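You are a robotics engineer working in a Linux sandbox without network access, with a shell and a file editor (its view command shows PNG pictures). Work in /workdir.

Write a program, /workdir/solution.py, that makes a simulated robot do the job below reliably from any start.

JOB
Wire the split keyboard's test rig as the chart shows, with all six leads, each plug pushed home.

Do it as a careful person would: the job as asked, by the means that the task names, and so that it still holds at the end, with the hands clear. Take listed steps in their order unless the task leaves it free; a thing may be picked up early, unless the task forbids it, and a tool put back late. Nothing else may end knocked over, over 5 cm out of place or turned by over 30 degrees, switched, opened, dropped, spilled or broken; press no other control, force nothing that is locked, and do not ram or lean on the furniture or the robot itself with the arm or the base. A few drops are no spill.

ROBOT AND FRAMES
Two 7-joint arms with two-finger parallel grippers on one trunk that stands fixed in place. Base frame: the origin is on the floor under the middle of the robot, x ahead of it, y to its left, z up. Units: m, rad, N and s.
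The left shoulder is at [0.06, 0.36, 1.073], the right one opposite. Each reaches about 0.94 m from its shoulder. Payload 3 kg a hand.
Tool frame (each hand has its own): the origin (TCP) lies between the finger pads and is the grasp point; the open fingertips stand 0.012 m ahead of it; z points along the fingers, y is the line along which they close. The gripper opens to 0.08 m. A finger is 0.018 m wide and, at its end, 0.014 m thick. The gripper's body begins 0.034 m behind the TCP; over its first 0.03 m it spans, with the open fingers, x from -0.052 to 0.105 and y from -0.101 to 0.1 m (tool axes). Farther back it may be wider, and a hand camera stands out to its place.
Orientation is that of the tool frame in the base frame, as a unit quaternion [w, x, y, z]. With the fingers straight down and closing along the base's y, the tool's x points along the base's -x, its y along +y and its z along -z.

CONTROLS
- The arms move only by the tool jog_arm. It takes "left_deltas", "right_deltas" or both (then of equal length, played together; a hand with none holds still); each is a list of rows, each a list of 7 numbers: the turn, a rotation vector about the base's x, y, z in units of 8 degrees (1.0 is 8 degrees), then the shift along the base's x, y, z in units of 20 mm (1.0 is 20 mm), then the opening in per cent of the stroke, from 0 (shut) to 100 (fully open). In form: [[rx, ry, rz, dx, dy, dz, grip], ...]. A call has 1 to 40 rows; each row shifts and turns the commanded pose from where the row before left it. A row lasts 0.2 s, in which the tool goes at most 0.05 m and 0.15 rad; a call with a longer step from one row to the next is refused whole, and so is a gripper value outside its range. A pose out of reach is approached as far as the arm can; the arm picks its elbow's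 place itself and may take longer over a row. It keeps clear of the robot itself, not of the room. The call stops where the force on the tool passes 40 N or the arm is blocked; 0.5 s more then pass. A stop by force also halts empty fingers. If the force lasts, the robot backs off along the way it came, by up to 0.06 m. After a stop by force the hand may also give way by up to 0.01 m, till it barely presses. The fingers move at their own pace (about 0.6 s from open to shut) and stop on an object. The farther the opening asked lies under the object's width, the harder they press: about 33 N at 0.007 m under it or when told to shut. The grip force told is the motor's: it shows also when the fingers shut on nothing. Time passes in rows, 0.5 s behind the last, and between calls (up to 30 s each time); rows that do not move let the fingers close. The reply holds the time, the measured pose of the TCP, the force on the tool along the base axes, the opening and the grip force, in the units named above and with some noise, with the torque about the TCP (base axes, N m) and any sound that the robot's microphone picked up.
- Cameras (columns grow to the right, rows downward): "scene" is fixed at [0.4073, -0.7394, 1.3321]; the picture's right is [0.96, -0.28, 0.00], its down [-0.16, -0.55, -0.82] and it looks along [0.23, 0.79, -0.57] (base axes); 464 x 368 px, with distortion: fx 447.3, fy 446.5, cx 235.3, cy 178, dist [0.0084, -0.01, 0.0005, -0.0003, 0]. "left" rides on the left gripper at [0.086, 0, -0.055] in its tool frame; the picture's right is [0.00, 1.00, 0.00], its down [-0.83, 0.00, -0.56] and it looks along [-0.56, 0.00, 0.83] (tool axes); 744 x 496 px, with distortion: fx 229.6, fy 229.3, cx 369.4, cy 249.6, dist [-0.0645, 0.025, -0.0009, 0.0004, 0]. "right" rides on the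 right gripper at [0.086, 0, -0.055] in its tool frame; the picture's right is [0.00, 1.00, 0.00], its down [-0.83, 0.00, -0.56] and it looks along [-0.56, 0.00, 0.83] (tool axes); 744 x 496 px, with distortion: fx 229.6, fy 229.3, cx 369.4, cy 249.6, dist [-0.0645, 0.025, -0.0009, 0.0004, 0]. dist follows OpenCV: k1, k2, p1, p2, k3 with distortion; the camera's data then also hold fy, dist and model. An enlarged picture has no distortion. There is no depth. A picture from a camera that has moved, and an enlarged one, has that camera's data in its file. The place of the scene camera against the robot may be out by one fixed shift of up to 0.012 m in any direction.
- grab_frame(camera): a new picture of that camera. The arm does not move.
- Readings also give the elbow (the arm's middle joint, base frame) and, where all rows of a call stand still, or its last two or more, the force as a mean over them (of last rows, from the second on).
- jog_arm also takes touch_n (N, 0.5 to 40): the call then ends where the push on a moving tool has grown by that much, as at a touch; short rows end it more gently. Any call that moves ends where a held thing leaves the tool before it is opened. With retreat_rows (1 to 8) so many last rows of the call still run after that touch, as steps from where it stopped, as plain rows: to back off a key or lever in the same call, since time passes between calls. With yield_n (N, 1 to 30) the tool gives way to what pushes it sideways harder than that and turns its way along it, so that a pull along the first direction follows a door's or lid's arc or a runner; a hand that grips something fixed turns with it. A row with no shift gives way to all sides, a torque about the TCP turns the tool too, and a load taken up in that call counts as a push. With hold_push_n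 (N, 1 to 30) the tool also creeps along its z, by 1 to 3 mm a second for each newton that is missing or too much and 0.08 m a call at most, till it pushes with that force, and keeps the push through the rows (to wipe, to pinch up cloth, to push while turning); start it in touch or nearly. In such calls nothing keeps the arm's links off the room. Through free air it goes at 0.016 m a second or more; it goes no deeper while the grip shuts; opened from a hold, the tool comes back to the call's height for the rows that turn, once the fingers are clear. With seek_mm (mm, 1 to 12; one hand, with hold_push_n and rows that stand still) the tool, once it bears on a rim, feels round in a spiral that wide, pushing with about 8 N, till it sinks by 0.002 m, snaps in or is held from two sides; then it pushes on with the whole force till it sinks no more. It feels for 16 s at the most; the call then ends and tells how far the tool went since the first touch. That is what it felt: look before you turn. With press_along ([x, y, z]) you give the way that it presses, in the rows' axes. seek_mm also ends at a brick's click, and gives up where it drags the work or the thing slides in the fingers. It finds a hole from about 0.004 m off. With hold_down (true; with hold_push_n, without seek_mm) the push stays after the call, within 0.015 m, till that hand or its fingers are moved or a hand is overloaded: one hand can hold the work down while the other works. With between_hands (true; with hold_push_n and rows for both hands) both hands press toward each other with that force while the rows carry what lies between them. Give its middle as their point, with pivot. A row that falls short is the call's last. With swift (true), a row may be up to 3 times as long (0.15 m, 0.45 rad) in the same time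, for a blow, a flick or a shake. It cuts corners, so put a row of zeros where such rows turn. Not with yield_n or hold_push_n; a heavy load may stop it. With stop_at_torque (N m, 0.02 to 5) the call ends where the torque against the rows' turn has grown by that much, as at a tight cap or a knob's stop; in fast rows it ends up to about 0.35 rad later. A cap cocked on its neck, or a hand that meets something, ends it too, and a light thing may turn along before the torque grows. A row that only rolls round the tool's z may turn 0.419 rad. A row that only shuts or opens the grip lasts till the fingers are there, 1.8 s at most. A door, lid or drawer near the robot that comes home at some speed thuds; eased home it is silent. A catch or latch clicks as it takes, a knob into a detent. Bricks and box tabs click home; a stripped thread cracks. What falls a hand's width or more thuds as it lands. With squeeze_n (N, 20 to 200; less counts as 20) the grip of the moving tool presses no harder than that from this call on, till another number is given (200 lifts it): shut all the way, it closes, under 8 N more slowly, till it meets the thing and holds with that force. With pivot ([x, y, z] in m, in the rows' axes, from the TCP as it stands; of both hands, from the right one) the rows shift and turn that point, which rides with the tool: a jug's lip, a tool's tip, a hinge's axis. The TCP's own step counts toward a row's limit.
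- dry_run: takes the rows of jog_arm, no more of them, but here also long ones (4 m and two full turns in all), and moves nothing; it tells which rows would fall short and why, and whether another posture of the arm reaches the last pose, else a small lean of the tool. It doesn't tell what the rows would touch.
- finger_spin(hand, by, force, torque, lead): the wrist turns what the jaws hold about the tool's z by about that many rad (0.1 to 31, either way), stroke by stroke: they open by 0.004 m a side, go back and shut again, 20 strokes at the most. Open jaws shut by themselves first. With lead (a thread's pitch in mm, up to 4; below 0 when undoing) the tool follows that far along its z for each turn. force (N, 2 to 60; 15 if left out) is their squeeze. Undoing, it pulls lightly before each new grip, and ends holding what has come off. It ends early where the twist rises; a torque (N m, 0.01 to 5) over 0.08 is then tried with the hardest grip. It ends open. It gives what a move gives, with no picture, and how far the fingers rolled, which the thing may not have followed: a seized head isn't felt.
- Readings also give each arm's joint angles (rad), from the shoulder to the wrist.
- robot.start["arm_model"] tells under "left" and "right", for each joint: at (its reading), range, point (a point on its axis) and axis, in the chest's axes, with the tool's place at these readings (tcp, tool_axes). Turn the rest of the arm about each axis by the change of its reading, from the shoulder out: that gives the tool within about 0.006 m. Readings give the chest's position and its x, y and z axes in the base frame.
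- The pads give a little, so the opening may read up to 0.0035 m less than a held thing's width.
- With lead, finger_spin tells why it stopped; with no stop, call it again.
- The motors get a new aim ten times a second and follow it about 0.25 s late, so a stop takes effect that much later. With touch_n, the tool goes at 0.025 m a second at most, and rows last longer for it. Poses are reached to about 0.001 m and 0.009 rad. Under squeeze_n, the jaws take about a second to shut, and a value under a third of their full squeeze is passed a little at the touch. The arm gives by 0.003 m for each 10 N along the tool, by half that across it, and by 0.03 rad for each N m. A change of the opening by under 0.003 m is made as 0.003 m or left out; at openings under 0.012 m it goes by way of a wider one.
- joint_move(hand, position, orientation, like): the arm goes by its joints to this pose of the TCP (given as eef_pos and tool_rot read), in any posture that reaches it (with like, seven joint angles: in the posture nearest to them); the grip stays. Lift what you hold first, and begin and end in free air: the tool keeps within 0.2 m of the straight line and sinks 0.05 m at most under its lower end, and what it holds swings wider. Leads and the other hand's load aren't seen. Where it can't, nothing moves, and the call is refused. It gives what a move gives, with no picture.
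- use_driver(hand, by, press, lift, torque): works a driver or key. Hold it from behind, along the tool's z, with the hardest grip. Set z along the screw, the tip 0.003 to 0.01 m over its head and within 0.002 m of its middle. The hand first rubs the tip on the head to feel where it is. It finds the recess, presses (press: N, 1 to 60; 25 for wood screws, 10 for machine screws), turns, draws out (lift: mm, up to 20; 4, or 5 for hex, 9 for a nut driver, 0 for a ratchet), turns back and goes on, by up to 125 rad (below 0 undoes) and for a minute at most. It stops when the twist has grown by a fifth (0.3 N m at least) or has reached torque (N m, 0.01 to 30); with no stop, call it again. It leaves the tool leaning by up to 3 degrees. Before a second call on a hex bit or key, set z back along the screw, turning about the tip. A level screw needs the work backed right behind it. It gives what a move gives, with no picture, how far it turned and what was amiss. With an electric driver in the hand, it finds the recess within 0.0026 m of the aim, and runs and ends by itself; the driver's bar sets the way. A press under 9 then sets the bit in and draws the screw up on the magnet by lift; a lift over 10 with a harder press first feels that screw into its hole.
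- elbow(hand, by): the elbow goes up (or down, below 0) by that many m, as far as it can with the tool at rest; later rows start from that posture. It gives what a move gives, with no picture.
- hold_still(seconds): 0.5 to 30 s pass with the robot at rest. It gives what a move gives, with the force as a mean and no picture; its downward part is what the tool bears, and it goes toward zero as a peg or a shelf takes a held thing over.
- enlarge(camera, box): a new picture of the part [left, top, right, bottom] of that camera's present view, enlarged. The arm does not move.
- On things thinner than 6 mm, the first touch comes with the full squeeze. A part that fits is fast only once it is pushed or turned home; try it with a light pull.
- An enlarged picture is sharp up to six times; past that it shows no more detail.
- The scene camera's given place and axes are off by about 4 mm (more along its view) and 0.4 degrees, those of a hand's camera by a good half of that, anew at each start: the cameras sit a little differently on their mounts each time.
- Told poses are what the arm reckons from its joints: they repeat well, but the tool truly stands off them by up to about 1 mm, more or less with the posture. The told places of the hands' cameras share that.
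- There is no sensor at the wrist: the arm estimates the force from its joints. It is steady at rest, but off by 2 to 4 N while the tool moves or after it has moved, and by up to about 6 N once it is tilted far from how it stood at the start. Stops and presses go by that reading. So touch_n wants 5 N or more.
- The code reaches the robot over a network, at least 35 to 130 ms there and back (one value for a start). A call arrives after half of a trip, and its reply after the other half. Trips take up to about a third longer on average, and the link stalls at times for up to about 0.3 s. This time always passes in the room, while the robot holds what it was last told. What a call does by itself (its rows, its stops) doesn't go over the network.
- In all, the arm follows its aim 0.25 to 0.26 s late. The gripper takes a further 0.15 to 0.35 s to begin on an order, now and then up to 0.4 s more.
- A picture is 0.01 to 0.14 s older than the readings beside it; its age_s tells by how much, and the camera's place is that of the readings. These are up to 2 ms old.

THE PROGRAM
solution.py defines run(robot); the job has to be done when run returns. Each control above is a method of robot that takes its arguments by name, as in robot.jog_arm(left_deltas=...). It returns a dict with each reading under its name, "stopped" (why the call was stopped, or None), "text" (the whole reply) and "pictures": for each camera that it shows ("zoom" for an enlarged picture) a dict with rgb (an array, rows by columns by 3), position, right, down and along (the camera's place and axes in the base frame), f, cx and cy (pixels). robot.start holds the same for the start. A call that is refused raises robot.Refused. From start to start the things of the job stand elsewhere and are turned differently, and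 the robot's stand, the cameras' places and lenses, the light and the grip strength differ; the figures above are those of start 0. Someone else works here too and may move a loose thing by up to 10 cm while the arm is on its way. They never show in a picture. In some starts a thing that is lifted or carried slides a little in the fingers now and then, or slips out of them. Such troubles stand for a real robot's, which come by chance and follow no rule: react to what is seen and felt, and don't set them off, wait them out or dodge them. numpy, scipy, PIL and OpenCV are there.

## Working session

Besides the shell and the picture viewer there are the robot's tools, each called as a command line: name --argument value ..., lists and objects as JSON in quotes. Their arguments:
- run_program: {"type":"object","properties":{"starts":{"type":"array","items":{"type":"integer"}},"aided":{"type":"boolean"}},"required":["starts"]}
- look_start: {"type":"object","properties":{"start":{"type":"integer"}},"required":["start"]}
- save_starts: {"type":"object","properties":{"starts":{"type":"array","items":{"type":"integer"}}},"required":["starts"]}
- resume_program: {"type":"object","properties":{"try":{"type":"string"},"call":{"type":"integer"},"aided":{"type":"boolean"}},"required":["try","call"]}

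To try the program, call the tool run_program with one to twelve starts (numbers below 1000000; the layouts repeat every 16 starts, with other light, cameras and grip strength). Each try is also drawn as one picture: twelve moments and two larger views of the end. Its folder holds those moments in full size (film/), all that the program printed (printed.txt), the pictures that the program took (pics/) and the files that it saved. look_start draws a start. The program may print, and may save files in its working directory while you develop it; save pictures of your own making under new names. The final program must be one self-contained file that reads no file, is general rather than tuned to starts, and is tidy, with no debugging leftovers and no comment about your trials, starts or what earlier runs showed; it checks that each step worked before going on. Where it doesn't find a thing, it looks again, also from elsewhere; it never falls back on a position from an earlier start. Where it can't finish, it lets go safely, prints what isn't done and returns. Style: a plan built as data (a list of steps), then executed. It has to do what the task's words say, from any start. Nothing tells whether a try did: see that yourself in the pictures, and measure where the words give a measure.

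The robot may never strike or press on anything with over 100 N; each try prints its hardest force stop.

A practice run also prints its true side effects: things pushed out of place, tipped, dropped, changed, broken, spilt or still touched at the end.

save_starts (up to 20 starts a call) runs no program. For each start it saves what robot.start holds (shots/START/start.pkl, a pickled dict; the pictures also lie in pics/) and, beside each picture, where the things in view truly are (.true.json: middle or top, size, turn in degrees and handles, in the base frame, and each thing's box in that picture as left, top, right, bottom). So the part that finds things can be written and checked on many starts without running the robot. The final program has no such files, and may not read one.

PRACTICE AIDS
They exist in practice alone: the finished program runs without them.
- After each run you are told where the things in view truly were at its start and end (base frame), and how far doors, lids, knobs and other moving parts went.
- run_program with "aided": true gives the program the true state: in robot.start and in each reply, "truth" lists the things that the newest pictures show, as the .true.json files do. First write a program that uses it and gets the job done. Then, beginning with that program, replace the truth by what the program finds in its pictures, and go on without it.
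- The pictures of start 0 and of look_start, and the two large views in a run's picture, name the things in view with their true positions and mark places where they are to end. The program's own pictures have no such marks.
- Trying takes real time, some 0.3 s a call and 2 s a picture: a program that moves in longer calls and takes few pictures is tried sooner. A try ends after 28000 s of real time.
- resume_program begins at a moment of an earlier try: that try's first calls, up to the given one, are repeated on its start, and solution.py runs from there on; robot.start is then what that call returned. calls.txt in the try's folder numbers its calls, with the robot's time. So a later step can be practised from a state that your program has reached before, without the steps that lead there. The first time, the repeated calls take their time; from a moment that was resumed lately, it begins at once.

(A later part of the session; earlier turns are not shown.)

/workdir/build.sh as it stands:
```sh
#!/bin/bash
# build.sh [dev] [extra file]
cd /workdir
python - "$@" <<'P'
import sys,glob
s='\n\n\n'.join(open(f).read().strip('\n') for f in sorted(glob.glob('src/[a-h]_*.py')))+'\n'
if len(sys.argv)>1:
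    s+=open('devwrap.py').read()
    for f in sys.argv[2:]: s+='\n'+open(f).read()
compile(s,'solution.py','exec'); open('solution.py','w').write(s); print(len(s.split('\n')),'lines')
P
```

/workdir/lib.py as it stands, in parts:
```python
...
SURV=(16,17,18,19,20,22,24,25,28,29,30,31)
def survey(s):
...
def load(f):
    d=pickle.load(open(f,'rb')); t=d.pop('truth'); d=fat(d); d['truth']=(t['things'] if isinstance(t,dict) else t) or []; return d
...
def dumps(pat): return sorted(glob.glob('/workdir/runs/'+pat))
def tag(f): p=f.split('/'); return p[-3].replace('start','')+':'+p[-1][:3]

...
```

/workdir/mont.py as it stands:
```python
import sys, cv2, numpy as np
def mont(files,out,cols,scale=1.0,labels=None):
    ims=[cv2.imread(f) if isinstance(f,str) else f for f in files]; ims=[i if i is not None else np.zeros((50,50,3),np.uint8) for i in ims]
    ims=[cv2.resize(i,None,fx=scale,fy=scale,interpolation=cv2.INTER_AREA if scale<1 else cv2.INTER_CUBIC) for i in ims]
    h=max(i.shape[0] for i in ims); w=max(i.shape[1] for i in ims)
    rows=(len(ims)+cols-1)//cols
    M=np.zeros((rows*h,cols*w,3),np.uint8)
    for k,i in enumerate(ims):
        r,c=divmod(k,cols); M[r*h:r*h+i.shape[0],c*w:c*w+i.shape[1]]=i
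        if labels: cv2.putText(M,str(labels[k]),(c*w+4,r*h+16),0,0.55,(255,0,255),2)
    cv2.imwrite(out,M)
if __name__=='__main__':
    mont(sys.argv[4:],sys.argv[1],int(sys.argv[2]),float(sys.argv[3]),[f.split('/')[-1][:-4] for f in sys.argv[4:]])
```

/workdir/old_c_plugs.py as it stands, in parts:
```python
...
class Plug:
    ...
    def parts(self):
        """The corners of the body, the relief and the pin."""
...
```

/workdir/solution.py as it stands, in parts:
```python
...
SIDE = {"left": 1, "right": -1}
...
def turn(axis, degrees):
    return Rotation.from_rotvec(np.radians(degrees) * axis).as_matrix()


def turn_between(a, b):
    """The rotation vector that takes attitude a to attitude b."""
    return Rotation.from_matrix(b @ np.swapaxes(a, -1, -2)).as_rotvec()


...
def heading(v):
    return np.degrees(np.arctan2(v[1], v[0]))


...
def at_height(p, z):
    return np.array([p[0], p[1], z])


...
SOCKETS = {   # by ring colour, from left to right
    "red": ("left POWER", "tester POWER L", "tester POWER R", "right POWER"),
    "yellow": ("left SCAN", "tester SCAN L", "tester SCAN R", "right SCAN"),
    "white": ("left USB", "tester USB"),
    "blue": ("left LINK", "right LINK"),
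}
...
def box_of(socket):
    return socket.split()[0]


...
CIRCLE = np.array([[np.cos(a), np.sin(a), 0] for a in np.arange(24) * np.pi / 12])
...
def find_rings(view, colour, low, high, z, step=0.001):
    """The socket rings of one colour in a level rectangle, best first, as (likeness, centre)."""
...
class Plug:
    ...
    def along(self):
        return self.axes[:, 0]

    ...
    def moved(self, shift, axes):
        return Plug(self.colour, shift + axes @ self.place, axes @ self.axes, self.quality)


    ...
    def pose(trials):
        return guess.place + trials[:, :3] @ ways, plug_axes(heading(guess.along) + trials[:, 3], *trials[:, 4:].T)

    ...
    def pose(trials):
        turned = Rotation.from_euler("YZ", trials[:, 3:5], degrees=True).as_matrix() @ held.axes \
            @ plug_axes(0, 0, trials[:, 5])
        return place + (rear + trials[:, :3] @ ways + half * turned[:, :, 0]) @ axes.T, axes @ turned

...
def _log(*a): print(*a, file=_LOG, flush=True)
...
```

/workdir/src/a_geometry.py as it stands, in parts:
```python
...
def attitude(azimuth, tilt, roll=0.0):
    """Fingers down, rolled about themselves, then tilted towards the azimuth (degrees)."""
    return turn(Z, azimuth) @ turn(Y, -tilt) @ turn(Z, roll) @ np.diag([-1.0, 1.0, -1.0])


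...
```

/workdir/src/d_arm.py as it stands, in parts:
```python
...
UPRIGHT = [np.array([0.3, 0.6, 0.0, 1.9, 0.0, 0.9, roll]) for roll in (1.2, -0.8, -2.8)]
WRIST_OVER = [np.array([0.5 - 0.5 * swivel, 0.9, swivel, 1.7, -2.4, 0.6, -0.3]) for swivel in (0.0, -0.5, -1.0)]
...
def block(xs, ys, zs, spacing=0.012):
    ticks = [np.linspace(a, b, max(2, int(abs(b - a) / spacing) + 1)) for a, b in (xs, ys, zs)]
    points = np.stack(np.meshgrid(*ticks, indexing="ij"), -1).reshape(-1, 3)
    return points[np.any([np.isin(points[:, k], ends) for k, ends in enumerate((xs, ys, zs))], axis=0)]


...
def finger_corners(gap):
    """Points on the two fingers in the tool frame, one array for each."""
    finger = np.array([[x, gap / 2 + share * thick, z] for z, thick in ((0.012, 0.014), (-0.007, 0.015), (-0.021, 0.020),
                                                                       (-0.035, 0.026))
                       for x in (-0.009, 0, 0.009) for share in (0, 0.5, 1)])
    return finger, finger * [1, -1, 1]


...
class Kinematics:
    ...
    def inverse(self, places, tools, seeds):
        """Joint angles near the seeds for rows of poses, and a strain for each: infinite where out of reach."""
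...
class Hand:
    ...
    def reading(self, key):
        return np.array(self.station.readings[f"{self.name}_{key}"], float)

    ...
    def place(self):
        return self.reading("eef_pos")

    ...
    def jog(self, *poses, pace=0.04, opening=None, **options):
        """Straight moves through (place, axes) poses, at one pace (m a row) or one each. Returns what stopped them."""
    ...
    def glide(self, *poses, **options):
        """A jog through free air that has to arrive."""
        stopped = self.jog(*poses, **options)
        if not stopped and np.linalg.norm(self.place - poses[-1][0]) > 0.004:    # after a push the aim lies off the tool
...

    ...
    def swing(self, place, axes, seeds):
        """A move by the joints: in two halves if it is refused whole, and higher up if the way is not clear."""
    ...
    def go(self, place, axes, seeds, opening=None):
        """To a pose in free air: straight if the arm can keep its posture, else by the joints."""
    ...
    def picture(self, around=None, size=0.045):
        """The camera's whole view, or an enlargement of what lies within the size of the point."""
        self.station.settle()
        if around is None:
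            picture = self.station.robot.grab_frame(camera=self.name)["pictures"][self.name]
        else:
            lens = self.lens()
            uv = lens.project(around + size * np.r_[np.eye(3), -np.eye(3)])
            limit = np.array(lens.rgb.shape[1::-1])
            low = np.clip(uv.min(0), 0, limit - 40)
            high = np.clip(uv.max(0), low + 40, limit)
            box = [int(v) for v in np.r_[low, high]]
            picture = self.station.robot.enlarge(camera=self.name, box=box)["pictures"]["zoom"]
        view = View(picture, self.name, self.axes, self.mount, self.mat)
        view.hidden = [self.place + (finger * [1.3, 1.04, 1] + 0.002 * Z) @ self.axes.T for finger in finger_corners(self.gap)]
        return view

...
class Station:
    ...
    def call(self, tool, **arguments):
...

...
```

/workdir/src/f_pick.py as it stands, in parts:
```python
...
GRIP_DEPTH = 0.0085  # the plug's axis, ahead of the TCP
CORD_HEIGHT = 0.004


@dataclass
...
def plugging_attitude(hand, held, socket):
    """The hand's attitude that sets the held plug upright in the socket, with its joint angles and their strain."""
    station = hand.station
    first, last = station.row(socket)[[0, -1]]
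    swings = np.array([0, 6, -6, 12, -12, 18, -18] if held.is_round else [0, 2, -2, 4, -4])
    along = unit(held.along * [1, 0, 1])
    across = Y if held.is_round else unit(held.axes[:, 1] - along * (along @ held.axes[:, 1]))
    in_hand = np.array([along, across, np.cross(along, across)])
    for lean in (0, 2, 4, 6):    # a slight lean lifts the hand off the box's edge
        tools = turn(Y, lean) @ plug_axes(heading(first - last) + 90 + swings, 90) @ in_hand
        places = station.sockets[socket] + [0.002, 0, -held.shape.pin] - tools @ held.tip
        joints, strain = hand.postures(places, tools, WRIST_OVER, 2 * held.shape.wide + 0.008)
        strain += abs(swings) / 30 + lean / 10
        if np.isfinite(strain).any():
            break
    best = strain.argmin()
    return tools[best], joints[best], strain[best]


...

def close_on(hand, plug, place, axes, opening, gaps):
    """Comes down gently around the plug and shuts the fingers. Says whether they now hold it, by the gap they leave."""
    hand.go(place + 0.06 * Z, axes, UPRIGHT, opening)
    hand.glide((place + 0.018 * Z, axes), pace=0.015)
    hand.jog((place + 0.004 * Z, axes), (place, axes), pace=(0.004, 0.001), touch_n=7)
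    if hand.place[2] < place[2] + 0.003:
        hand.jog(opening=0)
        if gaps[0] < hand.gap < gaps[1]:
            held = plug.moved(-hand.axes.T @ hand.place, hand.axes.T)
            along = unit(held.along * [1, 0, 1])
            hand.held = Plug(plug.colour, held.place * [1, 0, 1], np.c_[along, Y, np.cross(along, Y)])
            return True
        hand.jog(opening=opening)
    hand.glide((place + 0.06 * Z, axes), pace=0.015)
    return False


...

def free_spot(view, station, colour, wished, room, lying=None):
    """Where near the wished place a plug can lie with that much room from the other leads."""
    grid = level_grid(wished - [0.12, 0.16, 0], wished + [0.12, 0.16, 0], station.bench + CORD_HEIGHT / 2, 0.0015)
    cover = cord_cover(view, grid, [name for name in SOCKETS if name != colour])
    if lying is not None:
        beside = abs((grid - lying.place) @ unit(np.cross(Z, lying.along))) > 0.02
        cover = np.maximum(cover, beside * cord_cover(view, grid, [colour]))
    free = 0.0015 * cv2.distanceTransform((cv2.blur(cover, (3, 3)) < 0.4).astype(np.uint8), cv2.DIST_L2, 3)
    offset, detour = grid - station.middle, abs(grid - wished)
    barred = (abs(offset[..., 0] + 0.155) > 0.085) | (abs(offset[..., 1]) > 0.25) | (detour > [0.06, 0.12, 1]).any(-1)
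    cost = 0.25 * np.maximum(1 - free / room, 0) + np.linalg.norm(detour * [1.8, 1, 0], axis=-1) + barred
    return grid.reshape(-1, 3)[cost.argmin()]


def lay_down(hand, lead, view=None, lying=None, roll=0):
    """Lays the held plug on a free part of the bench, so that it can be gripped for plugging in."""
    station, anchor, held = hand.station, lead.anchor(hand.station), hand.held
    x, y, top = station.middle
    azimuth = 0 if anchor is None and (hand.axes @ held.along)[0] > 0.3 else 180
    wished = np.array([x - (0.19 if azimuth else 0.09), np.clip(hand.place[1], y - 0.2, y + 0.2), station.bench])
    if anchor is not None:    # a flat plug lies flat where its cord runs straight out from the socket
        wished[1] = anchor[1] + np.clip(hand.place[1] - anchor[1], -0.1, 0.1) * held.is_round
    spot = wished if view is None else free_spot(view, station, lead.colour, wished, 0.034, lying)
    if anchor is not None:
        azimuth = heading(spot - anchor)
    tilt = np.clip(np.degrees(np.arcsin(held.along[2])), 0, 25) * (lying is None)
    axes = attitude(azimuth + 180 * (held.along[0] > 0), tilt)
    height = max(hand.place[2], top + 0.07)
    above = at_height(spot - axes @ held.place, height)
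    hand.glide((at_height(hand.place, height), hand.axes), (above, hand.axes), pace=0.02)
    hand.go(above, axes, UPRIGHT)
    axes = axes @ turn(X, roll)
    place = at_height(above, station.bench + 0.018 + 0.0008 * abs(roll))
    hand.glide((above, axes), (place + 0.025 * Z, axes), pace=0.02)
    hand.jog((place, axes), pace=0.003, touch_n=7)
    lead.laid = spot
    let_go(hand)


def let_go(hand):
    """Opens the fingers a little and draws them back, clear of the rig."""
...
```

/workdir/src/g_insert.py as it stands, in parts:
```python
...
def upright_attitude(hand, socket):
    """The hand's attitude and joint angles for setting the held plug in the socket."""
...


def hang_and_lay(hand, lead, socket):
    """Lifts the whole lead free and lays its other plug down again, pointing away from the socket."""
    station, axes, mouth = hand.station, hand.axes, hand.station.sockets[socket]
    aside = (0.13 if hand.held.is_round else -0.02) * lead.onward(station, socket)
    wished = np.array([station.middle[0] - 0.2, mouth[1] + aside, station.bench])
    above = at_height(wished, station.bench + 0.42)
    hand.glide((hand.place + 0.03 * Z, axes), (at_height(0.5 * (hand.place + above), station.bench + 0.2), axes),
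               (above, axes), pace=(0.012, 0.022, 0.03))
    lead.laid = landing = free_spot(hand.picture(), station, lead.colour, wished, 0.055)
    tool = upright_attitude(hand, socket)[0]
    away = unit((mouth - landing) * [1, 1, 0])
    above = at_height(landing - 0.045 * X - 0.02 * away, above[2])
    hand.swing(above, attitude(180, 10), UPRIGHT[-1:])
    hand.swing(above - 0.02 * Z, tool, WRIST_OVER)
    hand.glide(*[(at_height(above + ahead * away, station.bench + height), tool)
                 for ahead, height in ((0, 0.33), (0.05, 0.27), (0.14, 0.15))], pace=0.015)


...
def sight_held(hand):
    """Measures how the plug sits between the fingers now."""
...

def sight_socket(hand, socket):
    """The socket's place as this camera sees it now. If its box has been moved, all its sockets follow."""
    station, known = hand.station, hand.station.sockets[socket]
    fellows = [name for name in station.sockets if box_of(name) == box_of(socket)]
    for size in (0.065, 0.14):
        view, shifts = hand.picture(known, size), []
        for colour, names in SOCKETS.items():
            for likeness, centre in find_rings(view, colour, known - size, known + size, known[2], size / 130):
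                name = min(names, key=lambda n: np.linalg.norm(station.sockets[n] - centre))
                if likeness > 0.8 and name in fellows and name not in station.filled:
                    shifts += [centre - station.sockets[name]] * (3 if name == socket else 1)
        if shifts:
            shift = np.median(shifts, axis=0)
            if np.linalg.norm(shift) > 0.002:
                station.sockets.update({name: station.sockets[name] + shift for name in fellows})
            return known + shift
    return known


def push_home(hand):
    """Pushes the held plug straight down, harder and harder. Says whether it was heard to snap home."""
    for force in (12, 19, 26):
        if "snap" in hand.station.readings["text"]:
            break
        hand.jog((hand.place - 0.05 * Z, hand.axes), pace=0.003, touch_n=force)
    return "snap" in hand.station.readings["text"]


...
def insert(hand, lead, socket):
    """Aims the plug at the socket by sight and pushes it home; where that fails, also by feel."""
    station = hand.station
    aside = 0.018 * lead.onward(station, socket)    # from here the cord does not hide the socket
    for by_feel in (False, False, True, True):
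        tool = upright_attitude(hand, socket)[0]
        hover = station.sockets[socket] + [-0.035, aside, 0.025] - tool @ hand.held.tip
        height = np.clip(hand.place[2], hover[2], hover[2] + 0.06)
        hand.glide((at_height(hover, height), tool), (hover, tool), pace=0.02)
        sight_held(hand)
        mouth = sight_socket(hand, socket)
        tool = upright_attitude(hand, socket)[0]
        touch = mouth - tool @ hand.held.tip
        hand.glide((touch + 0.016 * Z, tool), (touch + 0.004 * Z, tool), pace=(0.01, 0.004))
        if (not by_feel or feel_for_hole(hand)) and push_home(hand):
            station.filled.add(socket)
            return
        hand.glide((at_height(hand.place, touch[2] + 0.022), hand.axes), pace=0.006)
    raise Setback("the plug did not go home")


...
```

View /workdir/view/a.png

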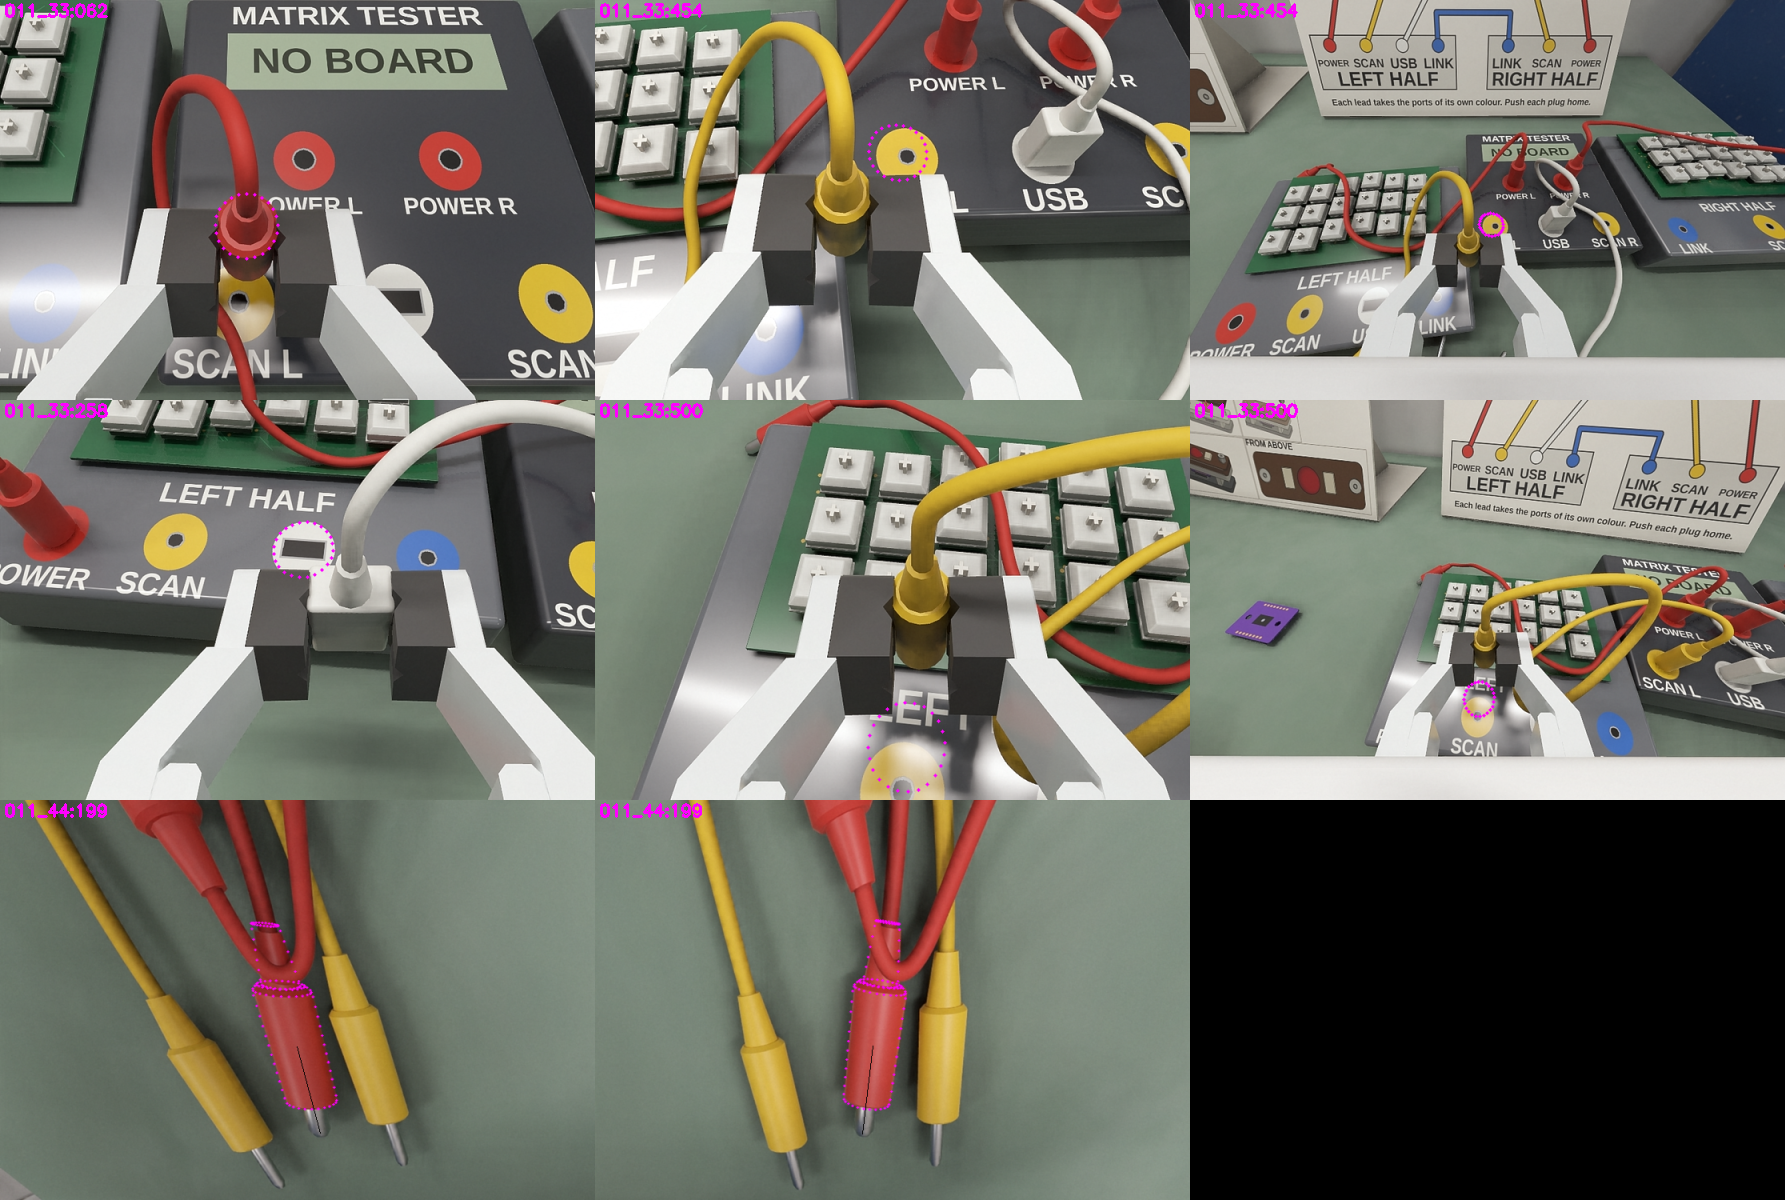

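```bash
cd /workdir && cat > t22.py <<'E'
from lib import *
st=pickle.load(open('shots/0/start.pkl','rb'))
K=Kinematics(st,'right')
for z in (1.14,1.08):
  for tilt in (65,75):
    print('z',z,'tilt',tilt,' rows x, cols y=-0.40..0.2: j4 / j5')
    for x in (0.42,0.46,0.50,0.54):
        out=[]
        for y in np.arange(-0.40,0.21,0.06):
            tool=attitude(0,tilt,180)
            j,s=K.inverse(np.tile([x,y,z],(3,1)),np.tile(tool,(3,1,1)),np.array(WRIST_OVER))
            s=np.where(j[:,4]<-1.2,s,np.inf); k=s.argmin()
            out.append('%4.2f/%4.1f/%3.1f'%(j[k,3],j[k,4],s[k]) if np.isfinite(s[k]) else '      -      ')
        print(x,' '.join(out))
E
python t22.py; python - <<'E'
import glob,re
for f in sorted(glob.glob('/workdir/runs/0[01]*/log.txt')):
    L=open(f).read().split('\n')
    for i,l in enumerate(L):
        m=re.match(r'\d+ t\d+ joint (\w) 0 \[([^\]]*)\] z \[([^\]]*)\]',l)
        if m and float(m[2].split(',')[2])>1.15 and abs(float(m[3].split()[0])+0.18)<0.02 and float(m[3].split()[2])<-0.9:
            p=[float(v) for v in m[2].split(',')]
            n=sum('REFUSED' in x for x in L[i+1:i+4])
            q=re.search(r' q \[([^\]]*)\]',L[i+1+min(n,1)+(n>0)] if n<2 else '')
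            print('%s x%.2f y%.2f ref%d'%(m[1],p[0],p[1]*(1 if m[1]=='l' else -1),n),end=' | ')
E
```

```text
z 1.14 tilt 65  rows x, cols y=-0.40..0.2: j4 / j5
0.42 2.76/-2.6/0.5 2.78/-2.5/0.4 2.77/-2.4/0.3 2.93/-1.6/0.8 2.84/-1.6/0.4 2.73/-1.5/0.1 2.59/-1.5/0.0 2.44/-1.5/0.0 2.28/-1.4/0.0 2.10/-1.4/0.0 1.90/-1.3/0.0
0.46 2.68/-2.6/0.3 2.70/-2.5/0.2 2.69/-2.4/0.1 2.78/-1.8/0.3 2.73/-1.7/0.2 2.64/-1.6/0.0 2.52/-1.5/0.0 2.38/-1.5/0.0 2.22/-1.5/0.0 2.04/-1.4/0.0 1.85/-1.3/0.0
0.5 2.58/-2.6/0.2 2.65/-2.3/0.1 2.60/-2.3/0.0 2.65/-1.9/0.0 2.62/-1.8/0.0 2.54/-1.7/0.0 2.43/-1.6/0.0 2.30/-1.5/0.0 2.15/-1.5/0.0 1.98/-1.4/0.0 1.78/-1.3/0.0
0.54 2.47/-2.6/0.3 2.53/-2.4/0.0 2.50/-2.4/0.0 2.53/-2.0/0.0 2.50/-1.8/0.0 2.44/-1.7/0.0 2.34/-1.6/0.0 2.21/-1.6/0.0 2.07/-1.5/0.0 1.90/-1.4/0.0 1.70/-1.3/0.0
z 1.14 tilt 75  rows x, cols y=-0.40..0.2: j4 / j5
0.42 2.88/-2.7/1.0 2.89/-2.6/1.0 2.88/-2.4/0.6 2.84/-2.2/0.5 2.86/-1.8/0.5 2.76/-1.7/0.2 2.63/-1.7/0.0 2.48/-1.7/0.0 2.31/-1.6/0.0 2.13/-1.6/0.0 1.93/-1.5/0.0
0.46 2.79/-2.7/0.8 2.82/-2.6/0.6 2.81/-2.4/0.4 2.78/-2.2/0.3 2.75/-2.0/0.2 2.67/-1.9/0.1 2.55/-1.8/0.0 2.41/-1.7/0.0 2.25/-1.7/0.0 2.07/-1.6/0.0 1.88/-1.5/0.0
0.5 2.70/-2.7/0.6 2.72/-2.6/0.4 2.72/-2.5/0.2 2.68/-2.3/0.1 2.64/-2.1/0.0 2.57/-1.9/0.0 2.47/-1.9/0.0 2.33/-1.8/0.0 2.18/-1.7/0.0 2.01/-1.6/0.0 1.81/-1.5/0.0
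0.54 2.59/-2.7/0.6 2.62/-2.6/0.4 2.63/-2.5/0.1 2.57/-2.4/0.0 2.53/-2.2/0.0 2.46/-2.0/0.0 2.37/-1.9/0.0 2.24/-1.8/0.0 2.10/-1.7/0.0 1.92/-1.6/0.0 1.73/-1.5/0.0
z 1.08 tilt 65  rows x, cols y=-0.40..0.2: j4 / j5
0.42 2.88/-2.7/1.1 2.90/-2.6/1.0 2.88/-2.5/0.6 2.85/-2.2/0.6 2.87/-1.8/0.5 2.76/-1.7/0.2 2.63/-1.7/0.0 2.48/-1.6/0.0 2.32/-1.5/0.0 2.14/-1.4/0.0 1.94/-1.4/0.0
0.46 2.79/-2.6/0.7 2.82/-2.6/0.6 2.78/-2.5/0.3 2.79/-2.2/0.3 2.75/-1.9/0.2 2.67/-1.8/0.1 2.55/-1.7/0.0 2.41/-1.6/0.0 2.26/-1.5/0.0 2.08/-1.5/0.0 1.88/-1.4/0.0
0.5 2.69/-2.6/0.6 2.71/-2.6/0.3 2.71/-2.4/0.1 2.68/-2.2/0.1 2.64/-2.0/0.0 2.57/-1.9/0.0 2.46/-1.8/0.0 2.33/-1.7/0.0 2.18/-1.6/0.0 2.01/-1.5/0.0 1.81/-1.4/0.0
0.54 2.57/-2.7/0.6 2.59/-2.6/0.3 2.59/-2.5/0.1 2.56/-2.3/0.0 2.53/-2.1/0.0 2.46/-1.9/0.0 2.36/-1.8/0.0 2.24/-1.7/0.0 2.10/-1.6/0.0 1.93/-1.5/0.0 1.73/-1.4/0.0
z 1.08 tilt 75  rows x, cols y=-0.40..0.2: j4 / j5
0.42       -             -       2.95/-2.7/1.4 2.90/-2.4/0.8 2.89/-2.0/0.7 2.79/-1.9/0.3 2.67/-1.8/0.1 2.51/-1.7/0.0 2.34/-1.7/0.0 2.16/-1.6/0.0 1.96/-1.5/0.0
0.46 2.90/-2.7/1.6 2.92/-2.7/1.5 2.91/-2.6/0.8 2.85/-2.4/0.5 2.80/-2.1/0.3 2.70/-2.0/0.1 2.59/-1.9/0.0 2.44/-1.8/0.0 2.28/-1.7/0.0 2.10/-1.6/0.0 1.90/-1.6/0.0
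0.5 2.80/-2.7/1.3 2.82/-2.7/1.1 2.81/-2.6/0.6 2.74/-2.4/0.2 2.69/-2.2/0.1 2.61/-2.1/0.0 2.50/-2.0/0.0 2.36/-1.9/0.0 2.21/-1.8/0.0 2.03/-1.7/0.0 1.84/-1.6/0.0
0.54 2.69/-2.8/1.1 2.71/-2.7/1.0 2.69/-2.6/0.5 2.63/-2.5/0.1 2.58/-2.3/0.0 2.50/-2.1/0.0 2.40/-2.0/0.0 2.27/-1.9/0.0 2.12/-1.8/0.0 1.95/-1.7/0.0 1.76/-1.6/0.0
r x0.53 y-0.10 ref0 | l x0.57 y0.23 ref0 | r x0.56 y-0.03 ref0 | l x0.52 y0.20 ref0 | l x0.51 y0.13 ref0 | l x0.53 y0.13 ref0 | l x0.53 y0.25 ref0 | l x0.56 y-0.07 ref0 | r x0.57 y-0.06 ref0 | r x0.57 y0.28 ref0 | r x0.57 y-0.05 ref0 | l x0.57 y0.04 ref1 | l x0.52 y0.21 ref0 | l x0.52 y0.27 ref1 | l x0.52 y-0.06 ref0 | l x0.52 y0.15 ref0 | r x0.52 y0.15 ref0 | r x0.53 y-0.13 ref0 | l x0.53 y0.13 ref0 | l x0.51 y0.16 ref0 | r x0.53 y0.20 ref0 | r x0.52 y-0.06 ref0 | r x0.52 y0.27 ref1 | r x0.53 y-0.04 ref0 | l x0.53 y0.04 ref0 | l x0.52 y0.08 ref0 | r x0.53 y0.29 ref0 | r x0.53 y0.15 ref0 | r x0.46 y-0.04 ref0 | r x0.47 y0.27 ref2 | r x0.46 y-0.03 ref0 | l x0.52 y0.16 ref0 | l x0.50 y0.30 ref2 | l x0.55 y-0.05 ref0 | l x0.53 y0.07 ref0 | l x0.54 y0.33 ref0 | r x0.53 y0.10 ref0 | r x0.53 y0.10 ref0 | r x0.53 y0.10 ref0 | r x0.53 y-0.04 ref0 | l x0.53 y0.15 ref0 | r x0.53 y0.14 ref0 | r x0.53 y0.04 ref0 | l x0.53 y0.18 ref0 | r x0.53 y0.20 ref0 | r x0.53 y0.05 ref0 | r x0.53 y-0.06 ref0 | r x0.53 y0.27 ref1 | r x0.53 y0.13 ref0 | l x0.53 y0.08 ref0 | r x0.53 y0.29 ref0 | r x0.53 y0.15 ref0 | r x0.44 y-0.03 ref0 | r x0.44 y0.34 ref2 | r x0.48 y0.13 ref0 | l x0.48 y0.11 ref1 | r x0.48 y0.14 ref0 | r x0.48 y0.14 ref0 | 
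```

```bash
cd /workdir && cp -r src old/src_011 && grep -a -c "heard: pop" runs/0[01]*/log.txt | grep -v ":0" ; python - <<'E'
import re
def sub(f,a,b):
    s=open(f).read(); assert s.count(a)==1,(f,a,s.count(a)); open(f,'w').write(s.replace(a,b))
# hide the held plug
sub('src/d_arm.py','''        view.hidden = [self.place + (finger * [1.3, 1.04, 1] + 0.002 * Z) @ self.axes.T for finger in finger_corners(self.gap)]
''','''        parts = [finger * [1.3, 1.04, 1] + 0.002 * Z for finger in finger_corners(self.gap)]
        if self.held:
            parts.append(self.held.place + block((-0.022, 0.013), (-0.006, 0.006), (-0.006, 0.006)) @ self.held.axes.T)
        view.hidden = [self.place + part @ self.axes.T for part in parts]
''')
sub('src/f_pick.py','''    hand.go(place + 0.06 * Z, axes, UPRIGHT, opening)
    hand.glide((place + 0.018 * Z, axes), pace=0.015)
    hand.jog((place + 0.004 * Z, axes), (place, axes), pace=(0.004, 0.001), touch_n=7)
    if hand.place[2] < place[2] + 0.003:
        hand.jog(opening=0)
''','''    hand.go(place + 0.06 * Z, axes, UPRIGHT, opening)
    if come_down(hand, place, axes, opening):
        hand.jog(opening=0)
''')
sub('src/f_pick.py','''def close_on(hand''','''def come_down(hand, place, axes, opening):
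    """Lowers the open fingers gently; what they land on, they roll aside by spreading. Says whether they got down."""
    for _ in range(3):
        hand.glide((place + 0.018 * Z, axes), pace=0.015)
        if hand.opening != opening:
            hand.jog(opening=opening)
        hand.jog((place + 0.004 * Z, axes), (place, axes), pace=(0.003, 0.001), touch_n=7)
        if hand.place[2] < place[2] + 0.003:
            return True
        hand.jog((hand.place - 0.0015 * Z, axes))
        hand.jog(opening=opening + 0.04)
    return False


def close_on(hand''')
sub('src/f_pick.py','''    """Comes down gently around the plug and shuts the fingers. Says whether they now hold it, by the gap they leave."""''','''    """Shuts the fingers around the plug. Says whether they now hold it, by the gap they leave."""''')
sub('src/f_pick.py','''def free_spot(view, station, colour, wished, room, lying=None):
    """Where near the wished place a plug can lie with that much room from the other leads."""
''','''def free_spot(view, hand, colour, wished, room, lying=None):
    """Where near the wished place a plug can lie with that much room from the other leads."""
    station = hand.station
''')
sub('src/f_pick.py','''    cost = 0.25 * np.maximum(1 - free / room, 0) + np.linalg.norm(detour * [1.8, 1, 0], axis=-1) + barred
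''','''    cramped = np.maximum(ARM_ROOM - np.linalg.norm((grid - hand.kinematics.points[1])[..., :2], axis=-1), 0)
    cost = 0.25 * np.maximum(1 - free / room, 0) + np.linalg.norm(detour * [1.8, 1, 0], axis=-1) + barred + 20 * cramped
''')
sub('src/f_pick.py','''CORD_HEIGHT = 0.004
''','''CORD_HEIGHT = 0.004
ARM_ROOM = 0.47      # nearer to its shoulder than this, an arm cannot lay a lead
''')
s=open('src/f_pick.py').read()
a=s.index("    spot = wished if view is None else"); b=s.index("    axes = axes @ turn(X, roll)")
s=s[:a]+'''    tilt = np.clip(np.degrees(np.arcsin(held.along[2])), 0, 25) * (lying is None)

    def hold_over(point):
        tool = attitude((azimuth if anchor is None else heading(point - anchor)) + 180 * (held.along[0] > 0), tilt)
        over = at_height(point - tool @ held.place, max(hand.place[2], top + 0.07))
        hand.glide((at_height(hand.place, over[2]), hand.axes), (over, hand.axes), pace=0.02)
        hand.go(over, tool, UPRIGHT)
        return over, tool

    if view is None:
        hold_over(wished)
        view = hand.picture()
    spot = free_spot(view, hand, lead.colour, wished, 0.034, lying)
    above, axes = hold_over(spot)
'''+s[b:]
open('src/f_pick.py','w').write(s)
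sub('src/g_insert.py','''    lead.laid = landing = free_spot(hand.picture(), station, lead.colour, wished, 0.055)
''','''    lead.laid = landing = free_spot(hand.picture(), hand, lead.colour, wished, 0.055)
''')
sub('src/g_insert.py','''    hand.swing(above, attitude(180, 10), UPRIGHT[-1:])
    hand.swing(above - 0.02 * Z, tool, WRIST_OVER)
    hand.glide(*[(at_height(above + ahead * away, station.bench + height), tool)
                 for ahead, height in ((0, 0.33), (0.05, 0.27), (0.14, 0.15))], pace=0.015)
''','''    roomy = above - Y * SIDE[hand.name] * max(SIDE[hand.name] * above[1] - 0.17, 0)    # the wrist turns over here
    hand.swing(roomy, attitude(180, 10), UPRIGHT[-1:])
    hand.swing(roomy - 0.02 * Z, tool, WRIST_OVER)
    hand.glide(*[(at_height(above + ahead * away, station.bench + height), tool)
                 for ahead, height in ((0, 0.40), (0, 0.33), (0.05, 0.27), (0.14, 0.15))], pace=0.015)
''')
s=open('src/g_insert.py').read()
a=s.index("def sight_socket"); b=s.index("def push_home")
s=s[:a]+'''def rings_in_sight(view, station, socket, size):
    """The empty sockets of that socket's box that the view shows within the size of it, as name: place."""
    known, seen = station.sockets[socket], {}
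    for colour, names in SOCKETS.items():
        for likeness, centre in find_rings(view, colour, known - size, known + size, known[2], size / 130):
            name = min(names, key=lambda n: np.linalg.norm(station.sockets[n] - centre))
            if likeness > 0.8 and box_of(name) == box_of(socket) and name not in station.filled:
                seen.setdefault(name, centre)
    return seen


def follow_box(station, seen):
    """If the sockets were seen elsewhere than they were known to be, their whole box has been moved."""
    old, new = np.array([station.sockets[name] for name in seen]), np.array(list(seen.values()))
    if abs(new - old).max() > 0.002:
        before, after = old - old.mean(0), new - new.mean(0)
        spin = turn(Z, np.degrees(np.arctan2(np.cross(before, after)[:, 2].sum(), (before * after).sum())))
        for name in station.sockets:
            if box_of(name) == box_of(next(iter(seen))):
                station.sockets[name] = new.mean(0) + spin @ (station.sockets[name] - old.mean(0))


def sight_socket(hand, socket):
    """The socket's place as this camera sees it now, or None."""
    station = hand.station
    for size in (0.065, 0.14):
        seen = rings_in_sight(hand.picture(station.sockets[socket], size), station, socket, size)
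        if seen:
            follow_box(station, seen)
            return seen.get(socket)
    return None


def take_aim(hand, lead, socket):
    """Measures the held plug and the socket in pictures from one pose. Returns the pose in which they touch."""
    station, onward = hand.station, lead.onward(hand.station, socket)
    for back, aside in ((0.042, 0.018), (0.055, -0.018), (0.075, 0.035)):    # aside, as the cord hides what is ahead
        tool = upright_attitude(hand, socket)[0]
        hover = station.sockets[socket] + [-back, onward * aside, 0.025] - tool @ hand.held.tip
        height = np.clip(hand.place[2], hover[2], hover[2] + 0.06)
        hand.glide((at_height(hover, height), tool), (hover, tool), pace=0.02)
        sight_held(hand)
        mouth = sight_socket(hand, socket)
        if mouth is not None:
            break
    else:
        mouth = station.sockets[socket]
    tool = upright_attitude(hand, socket)[0]
    return mouth - tool @ hand.held.tip, tool


'''+s[b:]
a=s.index("    station = hand.station\n    aside = 0.018"); b=s.index("        hand.glide((touch + 0.016 * Z")
s=s[:a]+'''    station = hand.station
    for by_feel in (False, False, True, True):
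        touch, tool = take_aim(hand, lead, socket)
'''+s[b:]
s=s.replace("for force in (12, 19, 26):","for force in (12, 19, 26, 33):")
open('src/g_insert.py','w').write(s)
E
cat > exp.py <<'E'
# ---- probing experiment
def _probe(hand, at, tool, rim=None):
    top = 0.003 if rim is None else 0.002
    deep = 0.005 if rim is None else 0.004
    start = at_height(at, (at[2] if rim is None else rim) + top)
    n = int(round((top + deep) / 0.001))
    sp = turn_between(hand.axes, tool) / np.radians(8)
    rows = [np.r_[sp, (start - hand.place) / 0.02, 0].tolist(), [0] * 7] + [[0, 0, 0, 0, 0, -0.05, 0]] * n
    st = hand.station.call('jog_arm', touch_n=6, **{hand.name + '_deltas': rows})
    p, F = hand.place, hand.reading('wrist_force')
    hand.station.call('jog_arm', **{hand.name + '_deltas': [[0, 0, 0, 0, 0, (start[2] - p[2] + 0.001) / 0.02, 0]]})
    return p, F, bool(st)
_dice = np.random.default_rng(1)
def insert(hand, lead, socket):
    station = hand.station
    touch, tool = take_aim(hand, lead, socket)
    hand.glide((touch + 0.016 * Z, tool), (touch + 0.004 * Z, tool), pace=(0.01, 0.004))
    p, F, st = _probe(hand, touch + [0.005 if lead.colour != 'red' else 0.006, 0, 0], tool)
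    rim = p[2]
    offs = [np.zeros(3)] + [0.001 * CIRCLE[k] for k in range(0, 24, 4)] + [0.002 * CIRCLE[k] for k in range(0, 24, 3)]
    res = []
    for o in offs:
        p, F, st = _probe(hand, touch + o, tool, rim)
        res.append(np.r_[o[:2] * 1000, (p - touch)[:2] * 1000, (rim - p[2]) * 1000, F, st])
    res = np.array(res)
    _log('PROBE', lead.colour, socket.replace(' ', '_'), hand.name, 'rim %.1f' % ((rim - touch[2]) * 1000), json.dumps(res.round(2).tolist()))
    good = res[res[:, 4] > max(res[:, 4].max() - 1.0, 0.5)]
    c = np.r_[good[:, 2:4].mean(0) / 1000, 0] if len(good) else np.zeros(3)
    off = 0.002 * CIRCLE[_dice.integers(24)]
    at = at_height(touch + c + off, rim + 0.003)
    hand.glide((at, tool), pace=0.004)
    t0 = station.readings['time_s']
    st = station.call('jog_arm', hold_push_n=10, seek_mm=3, press_along=[0, 0, -1], **{f"{hand.name}_deltas": [[0] * 7] * 3})
    _log('SEEK', lead.colour, 'c', (c * 1000)[:2].round(1), 'off', (off * 1000)[:2].round(1), 'end', ((hand.place - touch - c) * 1000)[:2].round(1), 'depth %.1f' % ((rim - hand.place[2]) * 1000), 'dt %.0f' % (station.readings['time_s'] - t0), st and st[-45:], hand.reading('wrist_force'))
    if rim - hand.place[2] < 0.002:
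        hand.glide((at_height(hand.place, rim + 0.006), hand.axes), (at_height(touch + c, rim + 0.003), tool), pace=0.004)
    if push_home(hand):
        _log('HOME', lead.colour, 'end', ((hand.place - touch - c) * 1000)[:2].round(1), 'depth %.1f' % ((rim - hand.place[2]) * 1000))
        station.filled.add(socket)
        return
    raise SystemExit('experiment over')
import json
def carry_out(station, step, attempts=2, _f=carry_out):
    if not _f(station, step, attempts): raise SystemExit('experiment over')
    return True
_run2 = run
def run(robot):
    try: _run2(robot)
    except SystemExit as e: print(e)
E
./build.sh dev exp.py && python -m pyflakes solution.py 2>/dev/null | head
```

```text
runs/010_start33/log.txt:2
runs/010_start35/log.txt:1
runs/011_start33/log.txt:1
1429 lines
```

```bash
cd /workdir && python - <<'E'
import json,glob
for s in range(16):
    T={}
    for f in glob.glob(f'shots/{s}/pics/*.true.json')+glob.glob(f'shots/{s}/*.true.json'):
        d=json.load(open(f)); d=d['things'] if isinstance(d,dict) else d
        for t in d: T.setdefault(t['name'],t)
    k=[n for n in T if 'tester' in n]
    print(s,[(n,T[n].get('centre',T[n].get('top'))) for n in k][:1],end='; ')
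E
```

```text
0 []; 1 []; 2 []; 3 []; 4 []; 5 []; 6 []; 7 []; 8 []; 9 []; 10 []; 11 []; 12 []; 13 []; 14 []; 15 []; 
```

```bash
cd /workdir && python - <<'E'
from lib import *
for s in SURV:
    L=pickle.load(open(f'/workdir/runs/006_start{s}/survey.pkl','rb'))
    print(s%16, np.round(L[1]['pos'],2)[:2],end='; ')
print()
for f in dumps('*/dump/*_survey.pkl'):
    try: d=load(f); print(tag(f), d['after'][0].sockets['tester USB'].round(2)[:2],end='; ')
    except Exception as e: pass
print()
for s in range(16):
    P=[]
    for f in glob.glob(f'shots/{s}/pics/*.true.json')+glob.glob(f'shots/{s}/*.true.json'):
        d=json.load(open(f)); d=d['things'] if isinstance(d,dict) else d
        P+=[t['centre'] for t in d if 'plug' in t['name']]
    P=np.array(P); print(s,'x %.2f-%.2f y %.2f..%.2f'%(P[:,0].min(),P[:,0].max(),P[:,1].min(),P[:,1].max()),end='; ')
E
```

```text
0 [ 0.59 -0.02]; 1 [0.64 0.14]; 2 [0.63 0.04]; 3 [ 0.64 -0.06]; 4 [0.56 0.08]; 6 [ 0.6  -0.01]; 8 [ 0.59 -0.03]; 9 [0.62 0.14]; 12 [ 0.56 -0.06]; 13 [ 0.63 -0.02]; 14 [ 0.66 -0.02]; 15 [ 0.51 -0.05]; 
008_16:024 [ 0.74 -0.06]; 008_17:024 [0.79 0.09]; 008_19:024 [ 0.79 -0.11]; 008_20:024 [0.74 0.04]; 009_16:024 [ 0.74 -0.06]; 009_17:024 [0.79 0.09]; 009_19:024 [ 0.79 -0.11]; 009_20:024 [0.74 0.04]; 010_33:036 [0.79 0.09]; 010_34:036 [ 0.79 -0.01]; 010_35:034 [ 0.79 -0.11]; 010_44:034 [ 0.74 -0.11]; 011_33:036 [0.79 0.09]; 011_34:036 [ 0.79 -0.01]; 011_35:034 [ 0.79 -0.11]; 011_44:034 [ 0.74 -0.11]; 
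0 x 0.63-0.68 y -0.22..0.20; 1 x 0.66-0.72 y -0.07..0.39; 2 x 0.62-0.72 y -0.10..0.24; 3 x 0.66-0.74 y -0.25..0.18; 4 x 0.60-0.64 y -0.11..0.29; 5 x 0.66-0.71 y -0.22..0.20; 6 x 0.63-0.68 y -0.22..0.20; 7 x 0.62-0.75 y -0.24..0.21; 8 x 0.64-0.66 y -0.24..0.19; 9 x 0.65-0.72 y -0.06..0.36; 10 x 0.68-0.72 y -0.13..0.34; 11 x 0.57-0.63 y -0.24..0.22; 12 x 0.57-0.68 y -0.20..0.12; 13 x 0.67-0.72 y -0.22..0.21; 14 x 0.70-0.73 y -0.24..0.24; 15 x 0.51-0.62 y -0.25..0.20; 
```

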